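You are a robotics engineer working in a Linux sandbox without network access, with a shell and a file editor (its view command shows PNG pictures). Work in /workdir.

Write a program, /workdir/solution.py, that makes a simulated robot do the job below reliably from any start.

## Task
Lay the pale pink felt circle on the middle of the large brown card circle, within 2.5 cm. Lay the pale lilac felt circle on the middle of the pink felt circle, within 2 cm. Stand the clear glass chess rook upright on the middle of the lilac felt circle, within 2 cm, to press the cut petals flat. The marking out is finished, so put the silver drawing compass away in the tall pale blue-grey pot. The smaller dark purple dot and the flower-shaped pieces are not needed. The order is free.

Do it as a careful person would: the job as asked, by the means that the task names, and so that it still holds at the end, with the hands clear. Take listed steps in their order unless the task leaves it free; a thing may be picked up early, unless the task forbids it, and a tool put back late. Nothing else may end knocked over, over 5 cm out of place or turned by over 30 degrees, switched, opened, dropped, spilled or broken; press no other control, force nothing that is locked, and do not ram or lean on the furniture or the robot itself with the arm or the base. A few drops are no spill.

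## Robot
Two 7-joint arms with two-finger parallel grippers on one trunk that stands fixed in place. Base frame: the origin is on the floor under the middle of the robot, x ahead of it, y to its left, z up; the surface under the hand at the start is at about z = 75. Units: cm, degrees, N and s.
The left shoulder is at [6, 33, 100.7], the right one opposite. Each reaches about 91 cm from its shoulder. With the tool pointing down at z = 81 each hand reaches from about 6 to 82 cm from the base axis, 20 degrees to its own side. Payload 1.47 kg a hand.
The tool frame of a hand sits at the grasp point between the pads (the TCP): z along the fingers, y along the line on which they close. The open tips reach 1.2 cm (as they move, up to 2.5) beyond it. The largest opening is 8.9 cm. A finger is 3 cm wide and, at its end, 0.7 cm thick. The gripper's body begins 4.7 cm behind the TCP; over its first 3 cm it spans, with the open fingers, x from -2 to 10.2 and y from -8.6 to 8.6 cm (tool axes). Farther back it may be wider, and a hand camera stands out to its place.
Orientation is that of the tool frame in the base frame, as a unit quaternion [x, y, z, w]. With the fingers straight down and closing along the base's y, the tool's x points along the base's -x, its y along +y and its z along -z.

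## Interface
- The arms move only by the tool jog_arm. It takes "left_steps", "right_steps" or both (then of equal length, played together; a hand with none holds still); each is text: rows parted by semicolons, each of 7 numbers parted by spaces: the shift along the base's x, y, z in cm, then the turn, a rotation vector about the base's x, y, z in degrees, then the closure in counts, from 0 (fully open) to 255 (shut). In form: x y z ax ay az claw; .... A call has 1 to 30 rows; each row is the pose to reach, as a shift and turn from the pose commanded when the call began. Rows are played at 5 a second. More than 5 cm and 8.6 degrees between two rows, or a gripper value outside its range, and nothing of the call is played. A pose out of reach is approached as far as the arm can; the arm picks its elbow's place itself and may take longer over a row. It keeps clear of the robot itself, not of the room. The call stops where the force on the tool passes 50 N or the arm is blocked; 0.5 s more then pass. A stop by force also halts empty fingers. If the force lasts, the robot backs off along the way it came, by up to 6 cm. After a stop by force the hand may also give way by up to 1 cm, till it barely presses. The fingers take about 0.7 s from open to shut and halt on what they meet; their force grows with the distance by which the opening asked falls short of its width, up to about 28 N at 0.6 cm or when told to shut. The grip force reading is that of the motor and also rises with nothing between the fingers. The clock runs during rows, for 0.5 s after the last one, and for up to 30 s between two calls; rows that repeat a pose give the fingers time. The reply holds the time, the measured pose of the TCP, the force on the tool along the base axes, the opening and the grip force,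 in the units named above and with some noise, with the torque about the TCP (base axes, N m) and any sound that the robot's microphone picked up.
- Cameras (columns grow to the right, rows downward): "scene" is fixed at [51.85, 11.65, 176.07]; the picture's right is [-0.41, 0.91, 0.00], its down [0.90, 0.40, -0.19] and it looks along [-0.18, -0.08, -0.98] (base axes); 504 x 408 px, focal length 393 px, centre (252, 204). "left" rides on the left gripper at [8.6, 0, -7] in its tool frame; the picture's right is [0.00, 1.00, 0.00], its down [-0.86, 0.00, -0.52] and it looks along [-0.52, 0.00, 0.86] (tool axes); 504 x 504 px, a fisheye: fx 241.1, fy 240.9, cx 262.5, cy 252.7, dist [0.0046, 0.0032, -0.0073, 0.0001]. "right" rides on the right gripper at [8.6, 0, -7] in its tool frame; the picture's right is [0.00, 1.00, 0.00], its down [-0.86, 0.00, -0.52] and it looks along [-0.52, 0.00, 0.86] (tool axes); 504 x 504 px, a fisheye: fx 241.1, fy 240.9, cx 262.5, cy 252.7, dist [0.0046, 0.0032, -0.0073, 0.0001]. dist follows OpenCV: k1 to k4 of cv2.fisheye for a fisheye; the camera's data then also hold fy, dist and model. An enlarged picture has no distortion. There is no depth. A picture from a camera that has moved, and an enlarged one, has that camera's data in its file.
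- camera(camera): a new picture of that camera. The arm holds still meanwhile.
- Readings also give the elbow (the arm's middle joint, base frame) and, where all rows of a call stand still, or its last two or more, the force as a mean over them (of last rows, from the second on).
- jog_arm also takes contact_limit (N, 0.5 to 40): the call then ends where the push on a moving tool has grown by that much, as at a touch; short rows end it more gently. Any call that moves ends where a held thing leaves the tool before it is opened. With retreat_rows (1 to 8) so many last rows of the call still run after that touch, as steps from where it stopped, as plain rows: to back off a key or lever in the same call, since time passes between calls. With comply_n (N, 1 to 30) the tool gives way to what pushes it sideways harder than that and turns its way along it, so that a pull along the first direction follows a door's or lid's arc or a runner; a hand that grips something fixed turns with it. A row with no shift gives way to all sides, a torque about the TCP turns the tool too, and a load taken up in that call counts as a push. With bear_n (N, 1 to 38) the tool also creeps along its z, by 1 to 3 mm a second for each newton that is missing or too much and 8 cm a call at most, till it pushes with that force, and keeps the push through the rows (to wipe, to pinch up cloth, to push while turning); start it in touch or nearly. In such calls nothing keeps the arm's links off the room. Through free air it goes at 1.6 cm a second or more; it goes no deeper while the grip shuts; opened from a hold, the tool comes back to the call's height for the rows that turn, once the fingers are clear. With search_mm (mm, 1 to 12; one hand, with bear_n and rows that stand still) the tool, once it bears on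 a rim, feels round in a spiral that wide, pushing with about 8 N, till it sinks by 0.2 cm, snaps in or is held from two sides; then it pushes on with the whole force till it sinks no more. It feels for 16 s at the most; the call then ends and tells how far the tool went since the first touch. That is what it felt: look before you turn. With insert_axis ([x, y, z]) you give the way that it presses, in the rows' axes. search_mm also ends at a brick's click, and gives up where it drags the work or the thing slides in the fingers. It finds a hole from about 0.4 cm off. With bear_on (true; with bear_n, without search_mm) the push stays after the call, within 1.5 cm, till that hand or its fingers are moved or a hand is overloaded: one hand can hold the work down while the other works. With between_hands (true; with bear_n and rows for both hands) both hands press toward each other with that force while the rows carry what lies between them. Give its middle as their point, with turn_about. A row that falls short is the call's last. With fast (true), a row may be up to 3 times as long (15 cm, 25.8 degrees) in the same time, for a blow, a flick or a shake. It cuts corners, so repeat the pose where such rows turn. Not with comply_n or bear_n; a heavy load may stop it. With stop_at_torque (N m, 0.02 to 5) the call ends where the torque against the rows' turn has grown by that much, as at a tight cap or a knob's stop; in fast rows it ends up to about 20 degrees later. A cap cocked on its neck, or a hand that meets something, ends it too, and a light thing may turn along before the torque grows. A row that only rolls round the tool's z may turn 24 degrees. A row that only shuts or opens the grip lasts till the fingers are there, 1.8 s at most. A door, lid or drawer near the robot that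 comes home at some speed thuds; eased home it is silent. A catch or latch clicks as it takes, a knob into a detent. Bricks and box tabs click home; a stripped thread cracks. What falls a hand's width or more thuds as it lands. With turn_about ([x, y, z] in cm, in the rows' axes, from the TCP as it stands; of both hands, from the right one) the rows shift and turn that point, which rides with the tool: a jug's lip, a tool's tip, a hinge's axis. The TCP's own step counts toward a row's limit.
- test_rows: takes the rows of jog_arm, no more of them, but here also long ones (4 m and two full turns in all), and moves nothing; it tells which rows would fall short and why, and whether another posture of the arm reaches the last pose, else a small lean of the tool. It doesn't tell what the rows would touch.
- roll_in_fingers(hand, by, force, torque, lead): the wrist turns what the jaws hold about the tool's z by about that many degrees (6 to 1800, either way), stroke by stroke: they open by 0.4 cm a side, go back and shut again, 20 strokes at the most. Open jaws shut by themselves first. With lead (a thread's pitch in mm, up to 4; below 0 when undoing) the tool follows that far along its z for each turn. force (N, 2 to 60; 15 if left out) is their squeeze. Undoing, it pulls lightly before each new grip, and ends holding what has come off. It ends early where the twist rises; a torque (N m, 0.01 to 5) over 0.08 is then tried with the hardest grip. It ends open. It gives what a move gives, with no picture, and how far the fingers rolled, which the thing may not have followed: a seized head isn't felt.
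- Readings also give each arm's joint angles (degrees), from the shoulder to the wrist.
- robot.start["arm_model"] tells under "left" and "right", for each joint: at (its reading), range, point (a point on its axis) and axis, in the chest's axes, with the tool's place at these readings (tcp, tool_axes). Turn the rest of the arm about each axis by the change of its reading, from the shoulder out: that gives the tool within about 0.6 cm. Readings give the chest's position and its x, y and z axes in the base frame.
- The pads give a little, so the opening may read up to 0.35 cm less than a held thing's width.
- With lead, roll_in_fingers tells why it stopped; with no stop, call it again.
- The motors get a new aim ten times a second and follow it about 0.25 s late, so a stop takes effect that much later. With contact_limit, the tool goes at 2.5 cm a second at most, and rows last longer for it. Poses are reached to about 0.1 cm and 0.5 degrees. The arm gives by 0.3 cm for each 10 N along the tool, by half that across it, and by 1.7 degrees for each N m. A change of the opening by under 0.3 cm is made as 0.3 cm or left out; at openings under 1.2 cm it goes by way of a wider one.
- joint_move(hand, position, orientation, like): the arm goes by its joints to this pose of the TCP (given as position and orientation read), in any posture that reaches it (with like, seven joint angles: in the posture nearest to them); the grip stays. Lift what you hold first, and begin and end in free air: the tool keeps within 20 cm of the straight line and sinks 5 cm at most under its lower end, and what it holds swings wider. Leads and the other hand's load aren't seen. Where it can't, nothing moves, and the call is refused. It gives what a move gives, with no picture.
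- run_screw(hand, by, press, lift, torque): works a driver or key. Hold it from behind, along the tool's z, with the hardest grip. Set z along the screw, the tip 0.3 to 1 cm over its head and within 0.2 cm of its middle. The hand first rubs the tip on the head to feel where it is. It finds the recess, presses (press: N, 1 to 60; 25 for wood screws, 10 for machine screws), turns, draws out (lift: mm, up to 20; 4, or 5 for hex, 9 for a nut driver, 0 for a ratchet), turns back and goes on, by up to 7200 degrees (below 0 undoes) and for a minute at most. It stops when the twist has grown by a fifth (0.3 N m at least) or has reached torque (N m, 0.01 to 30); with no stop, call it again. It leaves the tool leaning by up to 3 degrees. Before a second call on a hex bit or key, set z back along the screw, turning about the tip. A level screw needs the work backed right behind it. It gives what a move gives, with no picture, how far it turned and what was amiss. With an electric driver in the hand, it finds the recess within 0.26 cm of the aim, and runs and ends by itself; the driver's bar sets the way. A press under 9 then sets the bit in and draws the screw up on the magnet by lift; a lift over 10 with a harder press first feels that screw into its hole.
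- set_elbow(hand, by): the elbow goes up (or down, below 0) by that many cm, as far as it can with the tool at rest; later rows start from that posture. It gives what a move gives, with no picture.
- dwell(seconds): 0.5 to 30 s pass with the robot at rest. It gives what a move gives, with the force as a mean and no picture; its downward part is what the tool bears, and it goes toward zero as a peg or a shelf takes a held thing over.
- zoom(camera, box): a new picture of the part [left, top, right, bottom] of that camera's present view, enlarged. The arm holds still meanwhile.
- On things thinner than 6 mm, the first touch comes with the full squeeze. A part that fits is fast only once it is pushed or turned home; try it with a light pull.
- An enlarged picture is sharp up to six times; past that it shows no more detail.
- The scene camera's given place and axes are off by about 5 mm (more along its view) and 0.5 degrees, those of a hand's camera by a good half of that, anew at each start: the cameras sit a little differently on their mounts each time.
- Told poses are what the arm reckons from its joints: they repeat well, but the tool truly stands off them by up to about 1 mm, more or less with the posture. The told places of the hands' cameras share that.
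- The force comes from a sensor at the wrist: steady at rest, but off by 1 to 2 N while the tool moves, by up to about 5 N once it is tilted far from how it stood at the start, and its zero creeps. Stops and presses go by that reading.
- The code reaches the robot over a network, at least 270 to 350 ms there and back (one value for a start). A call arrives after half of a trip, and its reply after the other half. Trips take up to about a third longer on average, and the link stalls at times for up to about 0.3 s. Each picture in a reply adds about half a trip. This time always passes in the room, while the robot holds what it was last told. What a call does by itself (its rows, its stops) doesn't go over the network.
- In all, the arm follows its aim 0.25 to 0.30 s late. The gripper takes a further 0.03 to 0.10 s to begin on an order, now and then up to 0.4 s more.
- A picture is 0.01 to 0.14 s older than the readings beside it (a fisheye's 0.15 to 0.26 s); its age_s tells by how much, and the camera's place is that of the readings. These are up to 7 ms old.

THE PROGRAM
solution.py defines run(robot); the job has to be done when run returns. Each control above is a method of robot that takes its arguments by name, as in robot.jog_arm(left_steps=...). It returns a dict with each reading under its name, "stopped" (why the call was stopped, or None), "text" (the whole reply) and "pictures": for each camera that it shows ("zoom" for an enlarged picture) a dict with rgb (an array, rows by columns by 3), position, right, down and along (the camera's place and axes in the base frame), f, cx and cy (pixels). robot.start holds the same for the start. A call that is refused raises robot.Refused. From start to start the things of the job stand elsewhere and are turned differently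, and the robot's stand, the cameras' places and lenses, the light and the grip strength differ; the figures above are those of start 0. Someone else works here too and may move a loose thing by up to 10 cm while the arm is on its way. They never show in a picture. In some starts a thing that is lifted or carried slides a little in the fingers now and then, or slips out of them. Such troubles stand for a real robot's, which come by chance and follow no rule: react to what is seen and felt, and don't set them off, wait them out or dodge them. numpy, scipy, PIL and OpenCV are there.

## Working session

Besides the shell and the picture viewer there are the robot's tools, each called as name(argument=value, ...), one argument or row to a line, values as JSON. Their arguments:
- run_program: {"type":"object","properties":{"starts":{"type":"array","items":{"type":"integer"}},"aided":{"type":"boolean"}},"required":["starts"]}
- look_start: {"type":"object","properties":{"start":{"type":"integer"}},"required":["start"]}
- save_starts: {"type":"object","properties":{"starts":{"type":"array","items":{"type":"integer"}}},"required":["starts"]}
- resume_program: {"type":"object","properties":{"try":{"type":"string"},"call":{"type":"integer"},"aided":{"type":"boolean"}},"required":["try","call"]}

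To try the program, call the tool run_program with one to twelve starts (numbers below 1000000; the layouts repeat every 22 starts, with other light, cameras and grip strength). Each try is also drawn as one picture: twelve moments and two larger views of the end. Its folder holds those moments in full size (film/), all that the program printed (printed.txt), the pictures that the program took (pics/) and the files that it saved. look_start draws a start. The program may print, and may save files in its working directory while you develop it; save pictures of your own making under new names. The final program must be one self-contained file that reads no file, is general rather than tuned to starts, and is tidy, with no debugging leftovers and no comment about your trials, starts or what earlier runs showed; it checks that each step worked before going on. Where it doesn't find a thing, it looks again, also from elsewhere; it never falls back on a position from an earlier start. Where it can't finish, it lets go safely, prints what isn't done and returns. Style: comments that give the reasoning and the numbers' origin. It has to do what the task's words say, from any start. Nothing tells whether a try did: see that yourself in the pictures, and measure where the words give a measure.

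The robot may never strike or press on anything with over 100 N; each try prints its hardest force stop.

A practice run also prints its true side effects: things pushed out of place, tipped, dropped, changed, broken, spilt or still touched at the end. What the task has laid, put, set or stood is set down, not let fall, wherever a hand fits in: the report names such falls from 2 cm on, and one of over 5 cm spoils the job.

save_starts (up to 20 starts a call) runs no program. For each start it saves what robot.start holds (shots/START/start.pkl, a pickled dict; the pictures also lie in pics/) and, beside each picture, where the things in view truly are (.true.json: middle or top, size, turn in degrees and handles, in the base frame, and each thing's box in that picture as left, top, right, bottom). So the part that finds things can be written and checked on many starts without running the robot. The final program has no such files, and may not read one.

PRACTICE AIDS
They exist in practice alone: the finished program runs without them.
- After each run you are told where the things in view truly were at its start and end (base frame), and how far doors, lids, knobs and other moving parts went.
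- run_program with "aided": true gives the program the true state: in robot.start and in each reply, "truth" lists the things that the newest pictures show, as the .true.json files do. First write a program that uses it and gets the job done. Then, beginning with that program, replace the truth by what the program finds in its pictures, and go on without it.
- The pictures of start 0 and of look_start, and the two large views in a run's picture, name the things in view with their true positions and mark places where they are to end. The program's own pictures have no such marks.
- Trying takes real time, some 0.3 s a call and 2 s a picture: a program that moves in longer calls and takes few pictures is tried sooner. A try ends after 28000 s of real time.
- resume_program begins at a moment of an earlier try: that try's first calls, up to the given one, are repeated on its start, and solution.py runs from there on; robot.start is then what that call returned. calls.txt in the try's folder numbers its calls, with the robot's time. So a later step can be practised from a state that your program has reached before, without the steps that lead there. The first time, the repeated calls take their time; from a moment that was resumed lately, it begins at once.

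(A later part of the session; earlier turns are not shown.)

View /workdir/runs/042_start5016/film.png

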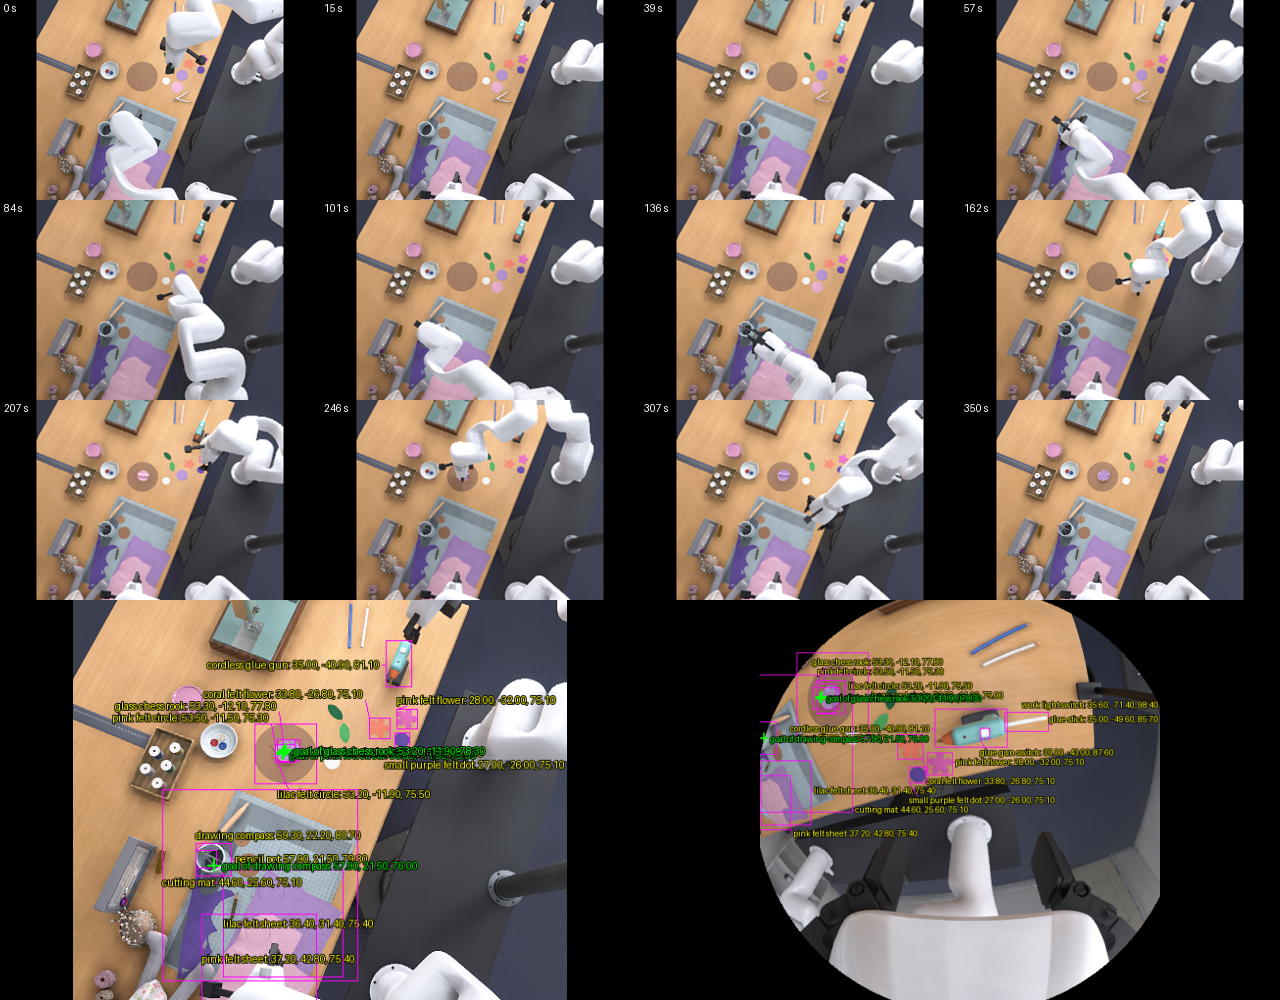

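run_program(
  starts=[5020,5021,5033,5035,70123,314159],
)

```text
start 5020: the program ran to its end; ended at 375 s after 199 calls; force stops 0; side effects: none; picture: runs/043_start5020/film.png
truly, at the start (base frame, cm): pink felt circle middle [35.0, -12.5, 75.1], its own corners [[32.9, -10.4, 75.1], [32.9, -14.6, 75.1], [37.1, -14.6, 75.1], [37.1, -10.4, 75.1]], 100% lying open; large card circle middle [54.0, -11.0, 75.0], its own corners [[48.3, -5.3, 75.0], [48.3, -16.7, 75.0], [59.7, -16.7, 75.0], [59.7, -5.3, 75.0]], 100% lying open; lilac felt circle middle [35.0, -19.5, 75.1], its own corners [[32.9, -17.4, 75.1], [32.9, -21.6, 75.1], [37.1, -21.6, 75.1], [37.1, -17.4, 75.1]], 100% lying open; glass chess rook middle [37.0, 11.5, 77.8], turned 106.0 degrees; drawing compass middle [26.9, -10.4, 75.4], turned 82.0 degrees; pencil pot middle [64.0, 21.0, 79.7], turned -90.0 degrees; cutting mat middle [44.6, 25.6, 75.1], turned -90.0 degrees; medium card circle middle [50.5, 19.3, 75.3], its own corners [[48.3, 21.5, 75.3], [48.3, 17.2, 75.3], [52.7, 17.2, 75.3], [52.7, 21.5, 75.3]], 100% lying open; lilac felt sheet middle [36.4, 31.4, 75.4], its own corners [[26.8, 42.4, 75.3], [24.7, 20.8, 75.1], [45.6, 18.3, 75.4], [44.8, 44.8, 75.4]], 100% lying open; short pencil middle [49.5, 29.5, 75.7], turned -78.0 degrees; small card circle middle [54.6, 13.9, 75.3], its own corners [[53.2, 15.3, 75.3], [53.2, 12.5, 75.3], [55.9, 12.5, 75.3], [55.9, 15.3, 75.3]], 100% lying open; wooden stuffing stick middle [58.5, 10.2, 75.9], turned -108.0 degrees; pink felt sheet middle [37.2, 42.8, 75.4], its own corners [[25.8, 51.0, 75.1], [24.6, 37.8, 75.1], [44.0, 30.4, 75.5], [47.0, 57.1, 75.2]], 100% lying open; purple felt offcut middle [55.8, 36.9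, 75.4], its own corners [[52.3, 47.5, 75.4], [50.8, 26.7, 75.4], [62.6, 23.6, 75.7], [55.2, 50.0, 75.3]], 100% lying open; small white felt dot middle [41.5, -13.5, 75.1], its own corners [[40.1, -12.1, 75.1], [40.1, -14.9, 75.1], [42.9, -14.9, 75.1], [42.9, -12.1, 75.1]], 100% lying open; compass leg middle [30.5, -9.9, 75.4], turned to 48.1 degrees (shut 8.0, open 90.0)
truly, at the end (base frame, cm): pink felt circle middle [53.6, -11.5, 75.3], its own corners [[51.5, -9.4, 75.4], [51.4, -13.6, 75.3], [55.6, -13.6, 75.7], [55.7, -9.5, 75.3]], 100% lying open; large card circle middle [53.9, -11.1, 75.0], its own corners [[48.2, -5.4, 75.0], [48.1, -16.9, 75.0], [59.6, -16.9, 75.0], [59.6, -5.4, 75.0]], 100% lying open; lilac felt circle middle [53.5, -11.5, 75.5], its own corners [[51.3, -9.5, 75.6], [51.4, -13.6, 75.5], [55.6, -13.5, 75.9], [55.6, -9.4, 75.5]], 100% lying open; glass chess rook middle [53.3, -11.3, 77.9], turned 106.0 degrees; drawing compass middle [65.7, 20.7, 80.5], turned -90.0 degrees; pencil pot middle [64.0, 21.0, 79.7], turned -90.0 degrees; glue gun switch middle [35.0, -43.0, 87.6], slid to 0.0 (shut 0.0, open 1.2); glue stick middle [35.0, -49.6, 85.7], slid to 0.0 (shut 0.0, open 6.8); cordless glue gun middle [35.0, -40.9, 81.1], turned -90.0 degrees; work light switch middle [35.6, -71.4, 98.4], turned to 14.0 degrees (shut -14.0, open 14.0); pink felt sheet middle [37.2, 42.8, 75.4], its own corners [[25.8, 51.0, 75.1], [24.6, 37.8, 75.1], [44.0, 30.4, 75.5], [47.0, 57.1, 75.2]], 100% lying open; lilac felt sheet middle [36.4, 31.4, 75.4], its own corners [[26.8, 42.4, 75.3], [24.7, 20.8, 75.1], [45.6, 18.3, 75.4], [44.8, 44.8, 75.4]], 100% lying open; pink felt flower middle [28.0, -32.0, 75.1], its own corners [[26.3, -29.7, 75.1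], [25.2, -32.9, 75.1], [30.8, -32.9, 75.1], [29.7, -29.7, 75.1]], 100% lying open; coral felt flower middle [33.8, -26.8, 75.1], its own corners [[32.1, -24.5, 75.1], [31.0, -27.7, 75.1], [36.6, -27.7, 75.1], [35.5, -24.5, 75.1]], 100% lying open; small purple felt dot middle [27.0, -26.0, 75.1], its own corners [[25.6, -24.6, 75.1], [25.6, -27.4, 75.1], [28.4, -27.4, 75.1], [28.4, -24.6, 75.1]], 100% lying open; cutting mat middle [44.6, 25.6, 75.1], turned -90.0 degrees
truly, parts that move: compass leg turns from 8 (shut) to 90 (open) degrees: 48.1 at the start, 16.4 to 48.1 on the way, 16.4 at the end; glue gun switch slides from 0 (shut) to 12 (open) mm: 0 at the start, 0 to 0 on the way, 0 at the end; doll leg turns from -12 (shut) to 85 (open) degrees: -0 at the start, -0 to -0 on the way, -0 at the end; glue stick slides from 0 (shut) to 68 (open) mm: 0 at the start, 0 to 0 on the way, 0 at the end; glue gun trigger slides from 0 (shut) to 12 (open) mm: -0 at the start, -0 to -0 on the way, -0 at the end; work light switch turns from -14 (shut) to 14 (open) degrees: 14 at the start, 14 to 14 on the way, 14 at the end
Done: the stack is built, and the compass is in the pot.

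start 5021: the program ran to its end; ended at 320 s after 167 calls; force stops 0; side effects: none; picture: runs/043_start5021/film.png
truly, at the start (base frame, cm): pink felt circle middle [40.0, -7.5, 75.1], its own corners [[37.9, -5.4, 75.1], [37.9, -9.6, 75.1], [42.1, -9.6, 75.1], [42.1, -5.4, 75.1]], 100% lying open; large card circle middle [59.0, -6.0, 75.0], its own corners [[53.3, -0.3, 75.0], [53.3, -11.7, 75.0], [64.7, -11.7, 75.0], [64.7, -0.3, 75.0]], 100% lying open; lilac felt circle middle [40.0, -14.5, 75.1], its own corners [[37.9, -12.4, 75.1], [37.9, -16.6, 75.1], [42.1, -16.6, 75.1], [42.1, -12.4, 75.1]], 100% lying open; glass chess rook middle [41.8, 16.0, 77.8], turned -115.0 degrees; drawing compass middle [36.7, 2.3, 75.4], turned -90.0 degrees; pencil pot middle [69.0, 26.0, 79.7], turned -90.0 degrees; small white felt dot middle [46.5, -8.5, 75.1], its own corners [[45.1, -7.1, 75.1], [45.1, -9.9, 75.1], [47.9, -9.9, 75.1], [47.9, -7.1, 75.1]], 100% lying open; glue gun switch middle [40.0, -38.0, 87.6], slid to 0.0 (shut 0.0, open 1.2); compass leg middle [33.2, 1.3, 75.3], turned to 48.1 degrees (shut 8.0, open 90.0); light felt leaf middle [46.5, -17.0, 75.1], its own corners [[45.2, -14.5, 75.1], [45.8, -18.4, 75.1], [47.8, -19.5, 75.1], [47.2, -15.6, 75.1]], 100% lying open; coral felt flower middle [38.8, -21.8, 75.1], its own corners [[37.1, -19.5, 75.1], [36.0, -22.7, 75.1], [41.6, -22.7, 75.1], [40.5, -19.5, 75.1]], 100% lying open; small purple felt dot middle [32.0, -21.0, 75.1], its own corners [[30.6, -19.6, 75.1], [30.6, -22.4, 75.1], [33.4, -22.4, 75.1], [33.4, -19.6, 75.1]], 100% lying open; lilac felt sheet middle [41.4, 36.4, 75.4], its own corners [[31.8, 47.4, 75.3], [29.7, 25.8, 75.1], [50.6, 23.3, 75.4],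 [49.8, 49.8, 75.4]], 100% lying open; cutting mat middle [49.6, 30.6, 75.1], turned -90.0 degrees; glue gun trigger middle [40.0, -36.2, 82.1], slid to -0.0 (shut 0.0, open 1.2); dark felt leaf middle [51.2, -21.6, 75.1], its own corners [[48.5, -20.2, 75.1], [49.6, -22.3, 75.1], [53.5, -22.8, 75.1], [52.4, -20.7, 75.1]], 100% lying open
truly, at the end (base frame, cm): pink felt circle middle [58.8, -6.3, 75.3], its own corners [[56.7, -4.3, 75.6], [56.7, -8.4, 75.3], [60.9, -8.3, 75.6], [60.9, -4.2, 75.2]], 100% lying open; large card circle middle [58.9, -6.0, 75.0], its own corners [[53.2, -0.2, 75.0], [53.1, -11.7, 75.0], [64.6, -11.8, 75.0], [64.7, -0.4, 75.0]], 100% lying open; lilac felt circle middle [58.8, -6.3, 75.5], its own corners [[56.7, -4.2, 75.8], [56.7, -8.3, 75.5], [60.9, -8.3, 75.8], [60.9, -4.2, 75.4]], 100% lying open; glass chess rook middle [59.0, -6.2, 77.9], turned -116.0 degrees; drawing compass middle [70.0, 28.1, 80.6], turned -32.0 degrees; pencil pot middle [69.0, 26.0, 79.7], turned -90.0 degrees; glue gun switch middle [40.0, -38.0, 87.6], slid to 0.0 (shut 0.0, open 1.2); glue stick middle [40.0, -44.6, 85.7], slid to 0.0 (shut 0.0, open 6.8); cordless glue gun middle [40.0, -35.9, 81.1], turned -90.0 degrees; work light switch middle [40.6, -66.4, 98.4], turned to 14.0 degrees (shut -14.0, open 14.0); lilac felt sheet middle [41.4, 36.4, 75.4], its own corners [[31.8, 47.4, 75.3], [29.7, 25.8, 75.1], [50.6, 23.3, 75.4], [49.8, 49.8, 75.4]], 100% lying open; pink felt sheet middle [42.2, 47.8, 75.4], its own corners [[30.7, 56.0, 75.1], [29.6, 42.8, 75.1], [49.0, 35.4, 75.5], [52.0, 62.1, 75.2]], 100% lying open; pink felt flower middle [33.0, -27.0, 75.1], its own corners [[31.3, -24.7, 75.1], [30.2, -27.9, 75.1], [35.8, -27.9, 75.1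], [34.7, -24.7, 75.1]], 100% lying open; small purple felt dot middle [32.0, -21.0, 75.1], its own corners [[30.6, -19.6, 75.1], [30.6, -22.4, 75.1], [33.4, -22.4, 75.1], [33.4, -19.6, 75.1]], 100% lying open; coral felt flower middle [38.8, -21.8, 75.1], its own corners [[37.1, -19.5, 75.1], [36.0, -22.7, 75.1], [41.6, -22.7, 75.1], [40.5, -19.5, 75.1]], 100% lying open; cutting mat middle [49.6, 30.6, 75.1], turned -90.0 degrees
truly, parts that move: glue gun switch slides from 0 (shut) to 12 (open) mm: 0 at the start, 0 to 0 on the way, 0 at the end; compass leg turns from 8 (shut) to 90 (open) degrees: 48.1 at the start, 17 to 48.1 on the way, 17 at the end; glue gun trigger slides from 0 (shut) to 12 (open) mm: -0 at the start, -0 to -0 on the way, -0 at the end; glue stick slides from 0 (shut) to 68 (open) mm: 0 at the start, 0 to 0 on the way, 0 at the end; work light switch turns from -14 (shut) to 14 (open) degrees: 14 at the start, 14 to 14 on the way, 14 at the end
Done: the stack is built, and the compass is in the pot.

start 5033: the program ran to its end; ended at 349 s after 193 calls; force stops 0; side effects: none; picture: runs/043_start5033/film.png
truly, at the start (base frame, cm): pink felt circle middle [30.0, -7.5, 75.1], its own corners [[27.9, -5.4, 75.1], [27.9, -9.6, 75.1], [32.1, -9.6, 75.1], [32.1, -5.4, 75.1]], 100% lying open; large card circle middle [49.0, -6.0, 75.0], its own corners [[43.3, -0.3, 75.0], [43.3, -11.7, 75.0], [54.7, -11.7, 75.0], [54.7, -0.3, 75.0]], 100% lying open; lilac felt circle middle [30.0, -14.5, 75.1], its own corners [[27.9, -12.4, 75.1], [27.9, -16.6, 75.1], [32.1, -16.6, 75.1], [32.1, -12.4, 75.1]], 100% lying open; glass chess rook middle [27.2, 19.6, 77.8], turned 70.0 degrees; drawing compass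 middle [48.3, 4.1, 75.4], turned -3.0 degrees; pencil pot middle [59.0, 26.0, 79.7], turned -90.0 degrees; small white felt dot middle [36.5, -8.5, 75.1], its own corners [[35.1, -7.1, 75.1], [35.1, -9.9, 75.1], [37.9, -9.9, 75.1], [37.9, -7.1, 75.1]], 100% lying open; light felt leaf middle [36.5, -17.0, 75.1], its own corners [[35.2, -14.5, 75.1], [35.8, -18.4, 75.1], [37.8, -19.5, 75.1], [37.2, -15.6, 75.1]], 100% lying open; dark felt leaf middle [41.2, -21.6, 75.1], its own corners [[38.5, -20.2, 75.1], [39.6, -22.3, 75.1], [43.5, -22.8, 75.1], [42.4, -20.7, 75.1]], 100% lying open; medium card circle middle [45.5, 24.3, 75.3], its own corners [[43.3, 26.5, 75.3], [43.3, 22.2, 75.3], [47.7, 22.2, 75.3], [47.7, 26.5, 75.3]], 100% lying open; glue gun switch middle [30.0, -38.0, 87.6], slid to 0.0 (shut 0.0, open 1.2); compass leg middle [49.1, 0.5, 75.3], turned to 48.1 degrees (shut 8.0, open 90.0); coral felt flower middle [28.8, -21.8, 75.1], its own corners [[27.1, -19.5, 75.1], [26.0, -22.7, 75.1], [31.6, -22.7, 75.1], [30.5, -19.5, 75.1]], 100% lying open; cutting mat middle [39.6, 30.6, 75.1], turned -90.0 degrees; small card circle middle [49.6, 18.9, 75.3], its own corners [[48.2, 20.3, 75.3], [48.2, 17.5, 75.3], [50.9, 17.5, 75.3], [50.9, 20.3, 75.3]], 100% lying open; short pencil middle [44.5, 34.5, 75.7], turned -78.0 degrees
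truly, at the end (base frame, cm): pink felt circle middle [48.6, -5.8, 75.3], its own corners [[46.4, -3.8, 75.5], [46.6, -8.0, 75.2], [50.8, -7.8, 75.4], [50.6, -3.6, 75.3]], 100% lying open; large card circle middle [48.7, -5.5, 75.0], its own corners [[42.9, 0.1, 75.0], [43.0, -11.3, 75.0], [54.5, -11.2, 75.0], [54.3, 0.3, 75.0]], 100% lying open; lilac felt circle middle [48.4, -5.9, 75.4], its own corners [[46.1, -4.0, 75.7], [46.4, -8.2, 75.5], [50.6, -7.9, 75.6], [50.3, -3.7, 75.5]], 100% lying open; glass chess rook middle [48.4, -5.9, 77.9], turned 70.0 degrees; drawing compass middle [60.4, 26.3, 80.5], turned -44.0 degrees; pencil pot middle [59.0, 26.0, 79.7], turned -90.0 degrees; glue gun switch middle [30.0, -38.0, 87.6], slid to 0.0 (shut 0.0, open 1.2); glue stick middle [30.0, -44.6, 85.7], slid to 0.0 (shut 0.0, open 6.8); cordless glue gun middle [30.0, -35.9, 81.1], turned -90.0 degrees; work light switch middle [30.6, -66.4, 98.4], turned to 14.0 degrees (shut -14.0, open 14.0); lilac felt sheet middle [31.4, 36.4, 75.4], its own corners [[21.8, 47.4, 75.3], [19.7, 25.8, 75.1], [40.6, 23.3, 75.4], [39.8, 49.8, 75.4]], 100% lying open; pink felt sheet middle [32.2, 47.8, 75.4], its own corners [[20.7, 56.0, 75.1], [19.6, 42.8, 75.1], [39.0, 35.4, 75.5], [42.0, 62.1, 75.2]], 100% lying open; cutting mat middle [39.6, 30.6, 75.1], turned -90.0 degrees; short pencil middle [44.5, 34.5, 75.7], turned -78.0 degrees; chalk pencil middle [43.0, -48.0, 75.4], turned -76.0 degrees; marking pencil middle [47.0, -47.0, 75.4], turned -70.0 degrees
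truly, parts that move: glue gun switch slides from 0 (shut) to 12 (open) mm: 0 at the start, 0 to 0 on the way, 0 at the end; compass leg turns from 8 (shut) to 90 (open) degrees: 48.1 at the start, 13.8 to 48.1 on the way, 13.8 at the end; glue stick slides from 0 (shut) to 68 (open) mm: 0 at the start, 0 to 0 on the way, 0 at the end; glue gun trigger slides from 0 (shut) to 12 (open) mm: -0 at the start, -0 to -0 on the way, -0 at the end; needle bar slides from 0 (shut) to 28 (open) mm: 0 at the start, 0 to 0 on the way, 0 at the end; work light switch turns from -14 (shut) to 14 (open) degrees: 14 at the start, 14 to 14 on the way, 14 at the end
Done: the stack is built, and the compass is in the pot.

start 5035: the program ran to its end; ended at 411 s after 206 calls; force stops 0; side effects: none; picture: runs/043_start5035/film.png
truly, at the start (base frame, cm): pink felt circle middle [35.0, -7.5, 75.1], its own corners [[32.9, -5.4, 75.1], [32.9, -9.6, 75.1], [37.1, -9.6, 75.1], [37.1, -5.4, 75.1]], 100% lying open; large card circle middle [54.0, -6.0, 75.0], its own corners [[48.3, -0.3, 75.0], [48.3, -11.7, 75.0], [59.7, -11.7, 75.0], [59.7, -0.3, 75.0]], 100% lying open; lilac felt circle middle [35.0, -14.5, 75.1], its own corners [[32.9, -12.4, 75.1], [32.9, -16.6, 75.1], [37.1, -16.6, 75.1], [37.1, -12.4, 75.1]], 100% lying open; glass chess rook middle [34.9, 19.1, 77.8], turned 159.0 degrees; drawing compass middle [35.1, -2.0, 75.4], turned -9.0 degrees; pencil pot middle [64.0, 26.0, 79.7], turned -90.0 degrees; compass leg middle [35.6, -5.6, 75.4], turned to 48.1 degrees (shut 8.0, open 90.0); small white felt dot middle [41.5, -8.5, 75.1], its own corners [[40.1, -7.1, 75.1], [40.1, -9.9, 75.1], [42.9, -9.9, 75.1], [42.9, -7.1, 75.1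]], 100% lying open; light felt leaf middle [41.5, -17.1, 75.1], its own corners [[40.2, -14.6, 75.1], [40.8, -18.4, 75.1], [42.8, -19.5, 75.1], [42.2, -15.6, 75.1]], 100% lying open; cutting mat middle [44.6, 30.6, 75.1], turned -90.0 degrees; lilac felt sheet middle [36.4, 36.4, 75.4], its own corners [[26.8, 47.4, 75.3], [24.7, 25.8, 75.1], [45.6, 23.3, 75.4], [44.8, 49.8, 75.4]], 100% lying open; coral felt flower middle [33.8, -21.8, 75.1], its own corners [[32.1, -19.5, 75.1], [31.0, -22.7, 75.1], [36.6, -22.7, 75.1], [35.5, -19.5, 75.1]], 100% lying open; dark felt leaf middle [46.2, -21.6, 75.1], its own corners [[43.5, -20.2, 75.1], [44.6, -22.3, 75.1], [48.5, -22.8, 75.1], [47.4, -20.7, 75.1]], 100% lying open; medium card circle middle [50.5, 24.3, 75.3], its own corners [[48.3, 26.5, 75.3], [48.3, 22.2, 75.3], [52.7, 22.2, 75.3], [52.7, 26.5, 75.3]], 100% lying open; short pencil middle [49.5, 34.5, 75.7], turned -78.0 degrees; small purple felt dot middle [27.0, -21.0, 75.1], its own corners [[25.6, -19.6, 75.1], [25.6, -22.4, 75.1], [28.4, -22.4, 75.1], [28.4, -19.6, 75.1]], 100% lying open
truly, at the end (base frame, cm): pink felt circle middle [53.9, -6.7, 75.3], its own corners [[51.8, -4.7, 75.5], [51.8, -8.8, 75.3], [56.0, -8.8, 75.4], [56.0, -4.6, 75.2]], 100% lying open; large card circle middle [54.1, -6.4, 75.0], its own corners [[48.5, -0.6, 75.0], [48.3, -12.1, 75.0], [59.8, -12.2, 75.0], [60.0, -0.8, 75.0]], 100% lying open; lilac felt circle middle [53.9, -7.0, 75.5], its own corners [[51.9, -5.0, 75.8], [51.7, -9.1, 75.5], [55.9, -9.0, 76.0], [56.0, -5.0, 75.5]], 100% lying open; glass chess rook middle [53.9, -6.9, 77.9], turned 163.0 degrees; drawing compass middle [65.6, 27.1, 80.5], turned -51.0 degrees; pencil pot middle [64.0, 26.0,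 79.7], turned -90.0 degrees; glue gun switch middle [35.0, -38.0, 87.6], slid to 0.0 (shut 0.0, open 1.2); glue stick middle [35.0, -44.6, 85.7], slid to 0.0 (shut 0.0, open 6.8); cordless glue gun middle [35.0, -35.9, 81.1], turned -90.0 degrees; work light switch middle [35.6, -66.4, 98.4], turned to 14.0 degrees (shut -14.0, open 14.0); lilac felt sheet middle [36.4, 36.4, 75.4], its own corners [[26.8, 47.4, 75.3], [24.7, 25.8, 75.1], [45.6, 23.3, 75.4], [44.8, 49.8, 75.4]], 100% lying open; pink felt sheet middle [37.2, 47.8, 75.4], its own corners [[25.8, 56.0, 75.1], [24.6, 42.8, 75.1], [44.0, 35.4, 75.5], [47.0, 62.1, 75.2]], 100% lying open; pink felt flower middle [28.0, -27.0, 75.1], its own corners [[26.3, -24.7, 75.1], [25.2, -27.9, 75.1], [30.8, -27.9, 75.1], [29.7, -24.7, 75.1]], 100% lying open; cutting mat middle [44.6, 30.6, 75.1], turned -90.0 degrees; short pencil middle [49.5, 34.5, 75.7], turned -78.0 degrees; chalk pencil middle [48.0, -48.0, 75.4], turned -76.0 degrees
truly, parts that move: compass leg turns from 8 (shut) to 90 (open) degrees: 48.1 at the start, 16.4 to 48.1 on the way, 16.4 at the end; glue gun switch slides from 0 (shut) to 12 (open) mm: 0 at the start, 0 to 0 on the way, 0 at the end; glue stick slides from 0 (shut) to 68 (open) mm: 0 at the start, 0 to 0 on the way, 0 at the end; glue gun trigger slides from 0 (shut) to 12 (open) mm: -0 at the start, -0 to -0 on the way, -0 at the end; work light switch turns from -14 (shut) to 14 (open) degrees: 14 at the start, 14 to 14 on the way, 14 at the end
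Trouble: the fingers stand 0.00 cm apart: no proper hold on the lilac
Done: the stack is built, and the compass is in the pot.

start 70123: the program ran to its end; ended at 363 s after 204 calls; force stops 0; side effects: none; picture: runs/043_start70123/film.png
truly, at the start (base frame, cm): pink felt circle middle [39.9, -7.7, 75.1], its own corners [[37.8, -5.5, 75.1], [37.8, -9.7, 75.1], [42.0, -9.8, 75.1], [42.1, -5.6, 75.1]], 100% lying open; large card circle middle [59.0, -6.0, 75.0], its own corners [[53.3, -0.3, 75.0], [53.3, -11.7, 75.0], [64.7, -11.7, 75.0], [64.7, -0.3, 75.0]], 100% lying open; lilac felt circle middle [40.0, -14.5, 75.1], its own corners [[37.9, -12.4, 75.1], [37.9, -16.6, 75.1], [42.1, -16.6, 75.1], [42.1, -12.4, 75.1]], 100% lying open; glass chess rook middle [48.2, 21.4, 77.8], turned -171.0 degrees; drawing compass middle [42.0, 2.8, 75.4], turned 8.0 degrees; pencil pot middle [69.3, 31.0, 79.7], turned -175.0 degrees; lilac felt sheet middle [41.4, 36.4, 75.4], its own corners [[31.8, 47.4, 75.3], [29.7, 25.8, 75.1], [50.6, 23.3, 75.4], [49.8, 49.8, 75.4]], 100% lying open; cutting mat middle [49.6, 30.6, 75.1], turned -90.0 degrees; medium card circle middle [55.5, 24.3, 75.3], its own corners [[53.3, 26.5, 75.3], [53.3, 22.2, 75.3], [57.7, 22.2, 75.3], [57.7, 26.5, 75.3]], 100% lying open; short pencil middle [54.5, 34.5, 75.7], turned -78.0 degrees; pink felt sheet middle [42.2, 47.8, 75.4], its own corners [[30.8, 56.0, 75.1], [29.6, 42.8, 75.1], [49.0, 35.4, 75.5], [52.0, 62.1, 75.2]], 100% lying open; small card circle middle [59.6, 18.9, 75.3], its own corners [[58.2, 20.3, 75.3], [58.2, 17.5, 75.3], [60.9, 17.5, 75.3], [61.0, 20.3, 75.3]], 100% lying open; wooden stuffing stick middle [63.5, 15.2, 75.9], turned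 -108.0 degrees; compass leg middle [43.6, -0.5, 75.3], turned to 48.1 degrees (shut 8.0, open 90.0); purple felt offcut middle [60.7, 42.1, 75.4], its own corners [[57.3, 52.7, 75.4], [55.5, 32.0, 75.4], [67.4, 28.7, 75.7], [60.2, 55.2, 75.3]], 100% lying open; small white felt dot middle [46.5, -8.5, 75.1], its own corners [[45.1, -7.1, 75.1], [45.1, -9.9, 75.1], [47.9, -9.9, 75.1], [47.9, -7.1, 75.1]], 100% lying open
truly, at the end (base frame, cm): pink felt circle middle [58.7, -6.4, 75.3], its own corners [[56.6, -4.3, 75.4], [56.6, -8.5, 75.3], [60.8, -8.5, 75.5], [60.8, -4.4, 75.3]], 100% lying open; large card circle middle [58.9, -6.2, 75.0], its own corners [[53.1, -0.6, 75.0], [53.3, -12.0, 75.0], [64.7, -11.9, 75.0], [64.6, -0.4, 75.0]], 100% lying open; lilac felt circle middle [58.6, -6.6, 75.5], its own corners [[56.4, -4.6, 75.6], [56.6, -8.7, 75.7], [60.8, -8.6, 75.9], [60.6, -4.5, 75.4]], 100% lying open; glass chess rook middle [58.7, -6.2, 77.9], turned -173.0 degrees; drawing compass middle [70.4, 32.8, 80.6], turned -32.0 degrees; pencil pot middle [69.3, 31.0, 79.7], turned -175.0 degrees; glue gun switch middle [40.0, -38.0, 87.6], slid to 0.0 (shut 0.0, open 1.2); glue stick middle [40.0, -44.6, 85.7], slid to 0.0 (shut 0.0, open 6.8); cordless glue gun middle [40.0, -35.9, 81.1], turned -90.0 degrees; work light switch middle [40.6, -66.4, 98.4], turned to 14.0 degrees (shut -14.0, open 14.0); lilac felt sheet middle [41.4, 36.4, 75.4], its own corners [[31.8, 47.4, 75.3], [29.7, 25.8, 75.1], [50.6, 23.3, 75.4], [49.8, 49.8, 75.4]], 100% lying open; pink felt sheet middle [42.2, 47.8, 75.4], its own corners [[30.8, 56.0, 75.1], [29.6, 42.8, 75.1], [49.0, 35.4, 75.5], [52.0, 62.1, 75.2]], 100% lying open; pink felt flower middle [33.0, -27.0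, 75.1], its own corners [[31.3, -24.7, 75.1], [30.2, -27.9, 75.1], [35.8, -27.9, 75.1], [34.7, -24.7, 75.1]], 100% lying open; small purple felt dot middle [32.0, -21.0, 75.1], its own corners [[30.6, -19.6, 75.1], [30.6, -22.4, 75.1], [33.4, -22.4, 75.1], [33.4, -19.6, 75.1]], 100% lying open; coral felt flower middle [38.8, -21.8, 75.1], its own corners [[37.1, -19.5, 75.1], [36.0, -22.7, 75.1], [41.6, -22.7, 75.1], [40.5, -19.5, 75.1]], 100% lying open; cutting mat middle [49.6, 30.6, 75.1], turned -90.0 degrees
truly, parts that move: compass leg turns from 8 (shut) to 90 (open) degrees: 48.1 at the start, 16.6 to 48.1 on the way, 16.6 at the end; glue gun switch slides from 0 (shut) to 12 (open) mm: 0 at the start, 0 to 0 on the way, 0 at the end; glue stick slides from 0 (shut) to 68 (open) mm: 0 at the start, 0 to 0 on the way, 0 at the end; glue gun trigger slides from 0 (shut) to 12 (open) mm: -0 at the start, -0 to -0 on the way, -0 at the end; work light switch turns from -14 (shut) to 14 (open) degrees: 14 at the start, 14 to 14 on the way, 14 at the end
Done: the stack is built, and the compass is in the pot.

start 314159: the program ran to its end; ended at 318 s after 168 calls; force stops 0; side effects: none; picture: runs/043_start314159/film.png
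truly, at the start (base frame, cm): pink felt circle middle [35.0, -22.5, 75.1], its own corners [[32.9, -20.4, 75.1], [32.9, -24.6, 75.1], [37.1, -24.6, 75.1], [37.1, -20.4, 75.1]], 100% lying open; large card circle middle [54.0, -21.0, 75.0], its own corners [[48.3, -15.3, 75.0], [48.3, -26.7, 75.0], [59.7, -26.7, 75.0], [59.7, -15.3, 75.0]], 100% lying open; lilac felt circle middle [35.0, -29.5, 75.1], its own corners [[32.9, -27.4, 75.1], [32.9, -31.6, 75.1], [37.1, -31.6, 75.1], [37.1, -27.4, 75.1]], 100% lying open; glass chess rook middle [39.1, 5.7, 77.8], turned -55.0 degrees; drawing compass middle [26.1, -18.8, 75.4], turned 101.0 degrees; pencil pot middle [64.0, 11.0, 79.7], turned -90.0 degrees; small white felt dot middle [41.5, -23.5, 75.1], its own corners [[40.1, -22.1, 75.1], [40.1, -24.9, 75.1], [42.9, -24.9, 75.1], [42.9, -22.1, 75.1]], 100% lying open; light felt leaf middle [41.5, -32.1, 75.1], its own corners [[40.2, -29.6, 75.1], [40.8, -33.4, 75.1], [42.8, -34.5, 75.1], [42.2, -30.6, 75.1]], 100% lying open; compass leg middle [29.3, -17.1, 75.3], turned to 48.1 degrees (shut 8.0, open 90.0); dark felt leaf middle [46.2, -36.6, 75.1], its own corners [[43.5, -35.2, 75.1], [44.6, -37.3, 75.1], [48.5, -37.8, 75.1], [47.4, -35.7, 75.1]], 100% lying open; coral felt flower middle [33.8, -36.8, 75.1], its own corners [[32.1, -34.5, 75.1], [31.0, -37.7, 75.1], [36.6, -37.7, 75.1], [35.5, -34.5, 75.1]], 100% lying open; glue gun switch middle [35.0, -53.0, 87.6], slid to 0.0 (shut 0.0, open 1.2); small purple felt dot middle [27.0, -36.0, 75.1], its own corners [[25.6, -34.6, 75.1], [25.6, -37.4, 75.1], [28.4, -37.4, 75.1], [28.4, -34.6, 75.1]], 100% lying open; medium card circle middle [50.5, 9.3, 75.3], its own corners [[48.3, 11.5, 75.3], [48.3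, 7.2, 75.3], [52.7, 7.2, 75.3], [52.7, 11.5, 75.3]], 100% lying open; small card circle middle [54.6, 3.9, 75.3], its own corners [[53.2, 5.3, 75.3], [53.2, 2.5, 75.3], [55.9, 2.5, 75.3], [55.9, 5.3, 75.3]], 100% lying open; cutting mat middle [44.6, 15.6, 75.1], turned -90.0 degrees
truly, at the end (base frame, cm): pink felt circle middle [53.4, -21.5, 75.3], its own corners [[51.1, -19.7, 75.5], [51.5, -23.8, 75.3], [55.7, -23.3, 75.5], [55.3, -19.3, 75.5]], 100% lying open; large card circle middle [53.8, -21.0, 75.0], its own corners [[48.1, -15.3, 75.0], [48.1, -26.7, 75.0], [59.5, -26.8, 75.0], [59.6, -15.3, 75.0]], 100% lying open; lilac felt circle middle [53.1, -21.5, 75.6], its own corners [[50.9, -19.7, 76.0], [51.2, -23.7, 75.5], [55.4, -23.3, 75.7], [55.1, -19.4, 75.8]], 100% lying open; glass chess rook middle [53.2, -21.6, 77.9], turned -53.0 degrees; drawing compass middle [65.7, 12.6, 80.6], turned -50.0 degrees; pencil pot middle [64.0, 11.0, 79.7], turned -90.0 degrees; glue gun switch middle [35.0, -53.0, 87.6], slid to 0.0 (shut 0.0, open 1.2); cordless glue gun middle [35.0, -50.9, 81.1], turned -90.0 degrees; glue stick middle [35.0, -59.6, 85.7], slid to 0.0 (shut 0.0, open 6.8); coral felt flower middle [33.8, -36.8, 75.1], its own corners [[32.1, -34.5, 75.1], [31.0, -37.7, 75.1], [36.6, -37.7, 75.1], [35.5, -34.5, 75.1]], 100% lying open; pink felt flower middle [28.0, -42.0, 75.1], its own corners [[26.3, -39.7, 75.1], [25.2, -42.9, 75.1], [30.7, -42.9, 75.1], [29.7, -39.7, 75.1]], 100% lying open; small purple felt dot middle [27.0, -36.0, 75.1], its own corners [[25.6, -34.6, 75.1], [25.6, -37.4, 75.1], [28.4, -37.4, 75.1], [28.4, -34.6, 75.1]], 100% lying open; pink felt sheet middle [37.2, 32.8, 75.4], its own corners [[25.8, 41.0, 75.1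], [24.6, 27.8, 75.1], [44.0, 20.4, 75.5], [47.0, 47.1, 75.2]], 100% lying open; light felt leaf middle [41.5, -32.1, 75.1], its own corners [[40.2, -29.6, 75.1], [40.8, -33.4, 75.1], [42.8, -34.5, 75.1], [42.2, -30.6, 75.1]], 100% lying open; dark felt leaf middle [46.2, -36.6, 75.1], its own corners [[43.5, -35.2, 75.1], [44.6, -37.3, 75.1], [48.5, -37.8, 75.1], [47.4, -35.7, 75.1]], 100% lying open; blue felt offcut middle [42.1, 51.1, 75.1], its own corners [[32.7, 46.6, 75.1], [30.5, 41.8, 75.1], [48.6, 43.7, 75.1], [49.7, 69.1, 75.1]], 100% lying open
truly, parts that move: compass leg turns from 8 (shut) to 90 (open) degrees: 48.1 at the start, 16.1 to 48.1 on the way, 16.1 at the end; glue gun switch slides from 0 (shut) to 12 (open) mm: 0 at the start, 0 to 0 on the way, 0 at the end; doll ear turns from -60 (shut) to 60 (open) degrees: 0.1 at the start, 0.1 to 0.1 on the way, 0.1 at the end; doll leg turns from -12 (shut) to 85 (open) degrees: -0 at the start, -0 to -0 on the way, -0 at the end; glue stick slides from 0 (shut) to 68 (open) mm: 0 at the start, 0 to 0 on the way, 0 at the end; glue gun trigger slides from 0 (shut) to 12 (open) mm: -0 at the start, -0 to -0 on the way, -0 at the end
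Done: the stack is built, and the compass is in the pot.
```

```bash
cd /workdir && cmp solution.py dev/final_v5.py && echo same; for r in 042_start5018 043_start5035; do echo == $r; awk '{printf "%s:%s%s ", $1, $2, ($4=="jog_arm"?"":"("$4")")}' runs/$r/calls.txt | cut -d' ' -f72-165 | fold -w 200; ls runs/$r/pics | grep right.png | tr '\n' ' ' | sed 's/_right.png//g'; echo; done
```

```text
same
== 042_start5018
72:152.8 73:154.5 74:154.9(camera) 75:156.7 76:157.1(camera) 77:160.4 78:163.1 79:164.6 80:176.9 81:178.4 82:180.0 83:182.1 84:184.0 85:184.3(camera) 86:186.7 87:187.0(camera) 88:189.1 89:190.8 90:191
.2(camera) 91:193.1 92:193.4(camera) 93:196.7 94:199.6 95:201.1 96:205.2 97:206.8 98:208.8 99:209.1(camera) 100:211.2 101:213.1 102:216.3 103:217.8 104:221.1 105:222.6 106:224.7 107:226.3 108:229.4 10
9:231.5 110:233.2 111:235.1 112:236.8 113:238.7 114:239.0(camera) 115:239.6(camera) 116:241.9 117:242.2(camera) 118:244.3 119:245.8 120:246.2(camera) 121:248.1 122:248.4(camera) 123:251.7 124:254.5 12
5:256.0 126:260.5 127:262.2 128:264.1 129:264.4(camera) 130:266.5 131:268.5 132:271.4 133:272.9 134:276.6 135:278.1 136:280.2 137:281.9 138:284.9 139:287.1 140:288.8 141:290.6 142:292.3 143:294.2 144:
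294.6(camera) 145:295.1(camera) 146:295.7(camera) 147:297.0 148:297.4(camera) 149:297.9(zoom) 150:300.6 151:301.0(camera) 152:301.5(zoom) 153:304.6 154:304.9(camera) 155:305.5(zoom) 156:308.1 157:309.
8 158:310.2(camera) 159:310.8(zoom) 160:312.8 161:313.2(camera) 162:313.7(zoom) 163:316.3 164:318.1 165:318.5(camera)
000 010 012 016 068 071 089 091 094 097 107 110 113 115 124 141 142 144 148 150 158 175 176 177 179 182 185 190 193 197 200 205 208 212 215 220 223 229 239 240 241 242 
== 043_start5035
72:158.2 73:158.7(camera) 74:160.0 75:160.4(camera) 76:162.5 77:162.8(camera) 78:165.2 79:166.9 80:167.4(camera) 81:169.2 82:169.7(camera) 83:172.9 84:175.9 85:177.4 86:180.5 87:182.2 88:184.1 89:184.
5(camera) 90:186.6 91:188.6 92:191.8 93:193.2 94:196.1 95:197.7 96:199.8 97:201.6 98:204.8 99:207.0 100:208.7 101:210.6 102:212.3 103:214.2 104:214.5(camera) 105:215.1(camera) 106:217.4 107:217.8(came
ra) 108:220.1 109:221.6 110:222.0(camera) 111:223.9 112:224.3(camera) 113:227.6 114:230.5 115:232.1 116:258.8 117:260.5 118:262.1 119:263.8 120:265.6 121:267.6 122:268.0(camera) 123:268.6(camera) 124:
271.0 125:271.4(camera) 126:273.5 127:275.2 128:275.5(camera) 129:277.4 130:277.9(camera) 131:281.3 132:284.2 133:285.7 134:298.9 135:300.7 136:302.7 137:303.1(camera) 138:305.4 139:307.3 140:310.1 14
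1:311.7 142:315.2 143:316.8 144:318.9 145:320.6 146:323.6 147:325.7 148:327.4 149:329.3 150:331.0 151:332.9 152:333.3(camera) 153:333.9(camera) 154:334.5(camera) 155:336.1 156:336.5(camera) 157:337.0(
zoom) 158:339.8 159:340.2(camera) 160:340.8(zoom) 161:343.8 162:344.2(camera) 163:344.7(zoom) 164:347.5 165:349.3
000 009 012 015 019 073 076 094 096 098 102 104 112 130 131 133 137 139 151 152 154 158 160 168 185 186 187 189 192 195 199 203 207 210 213 218 221 227 237 238 239 240 
```

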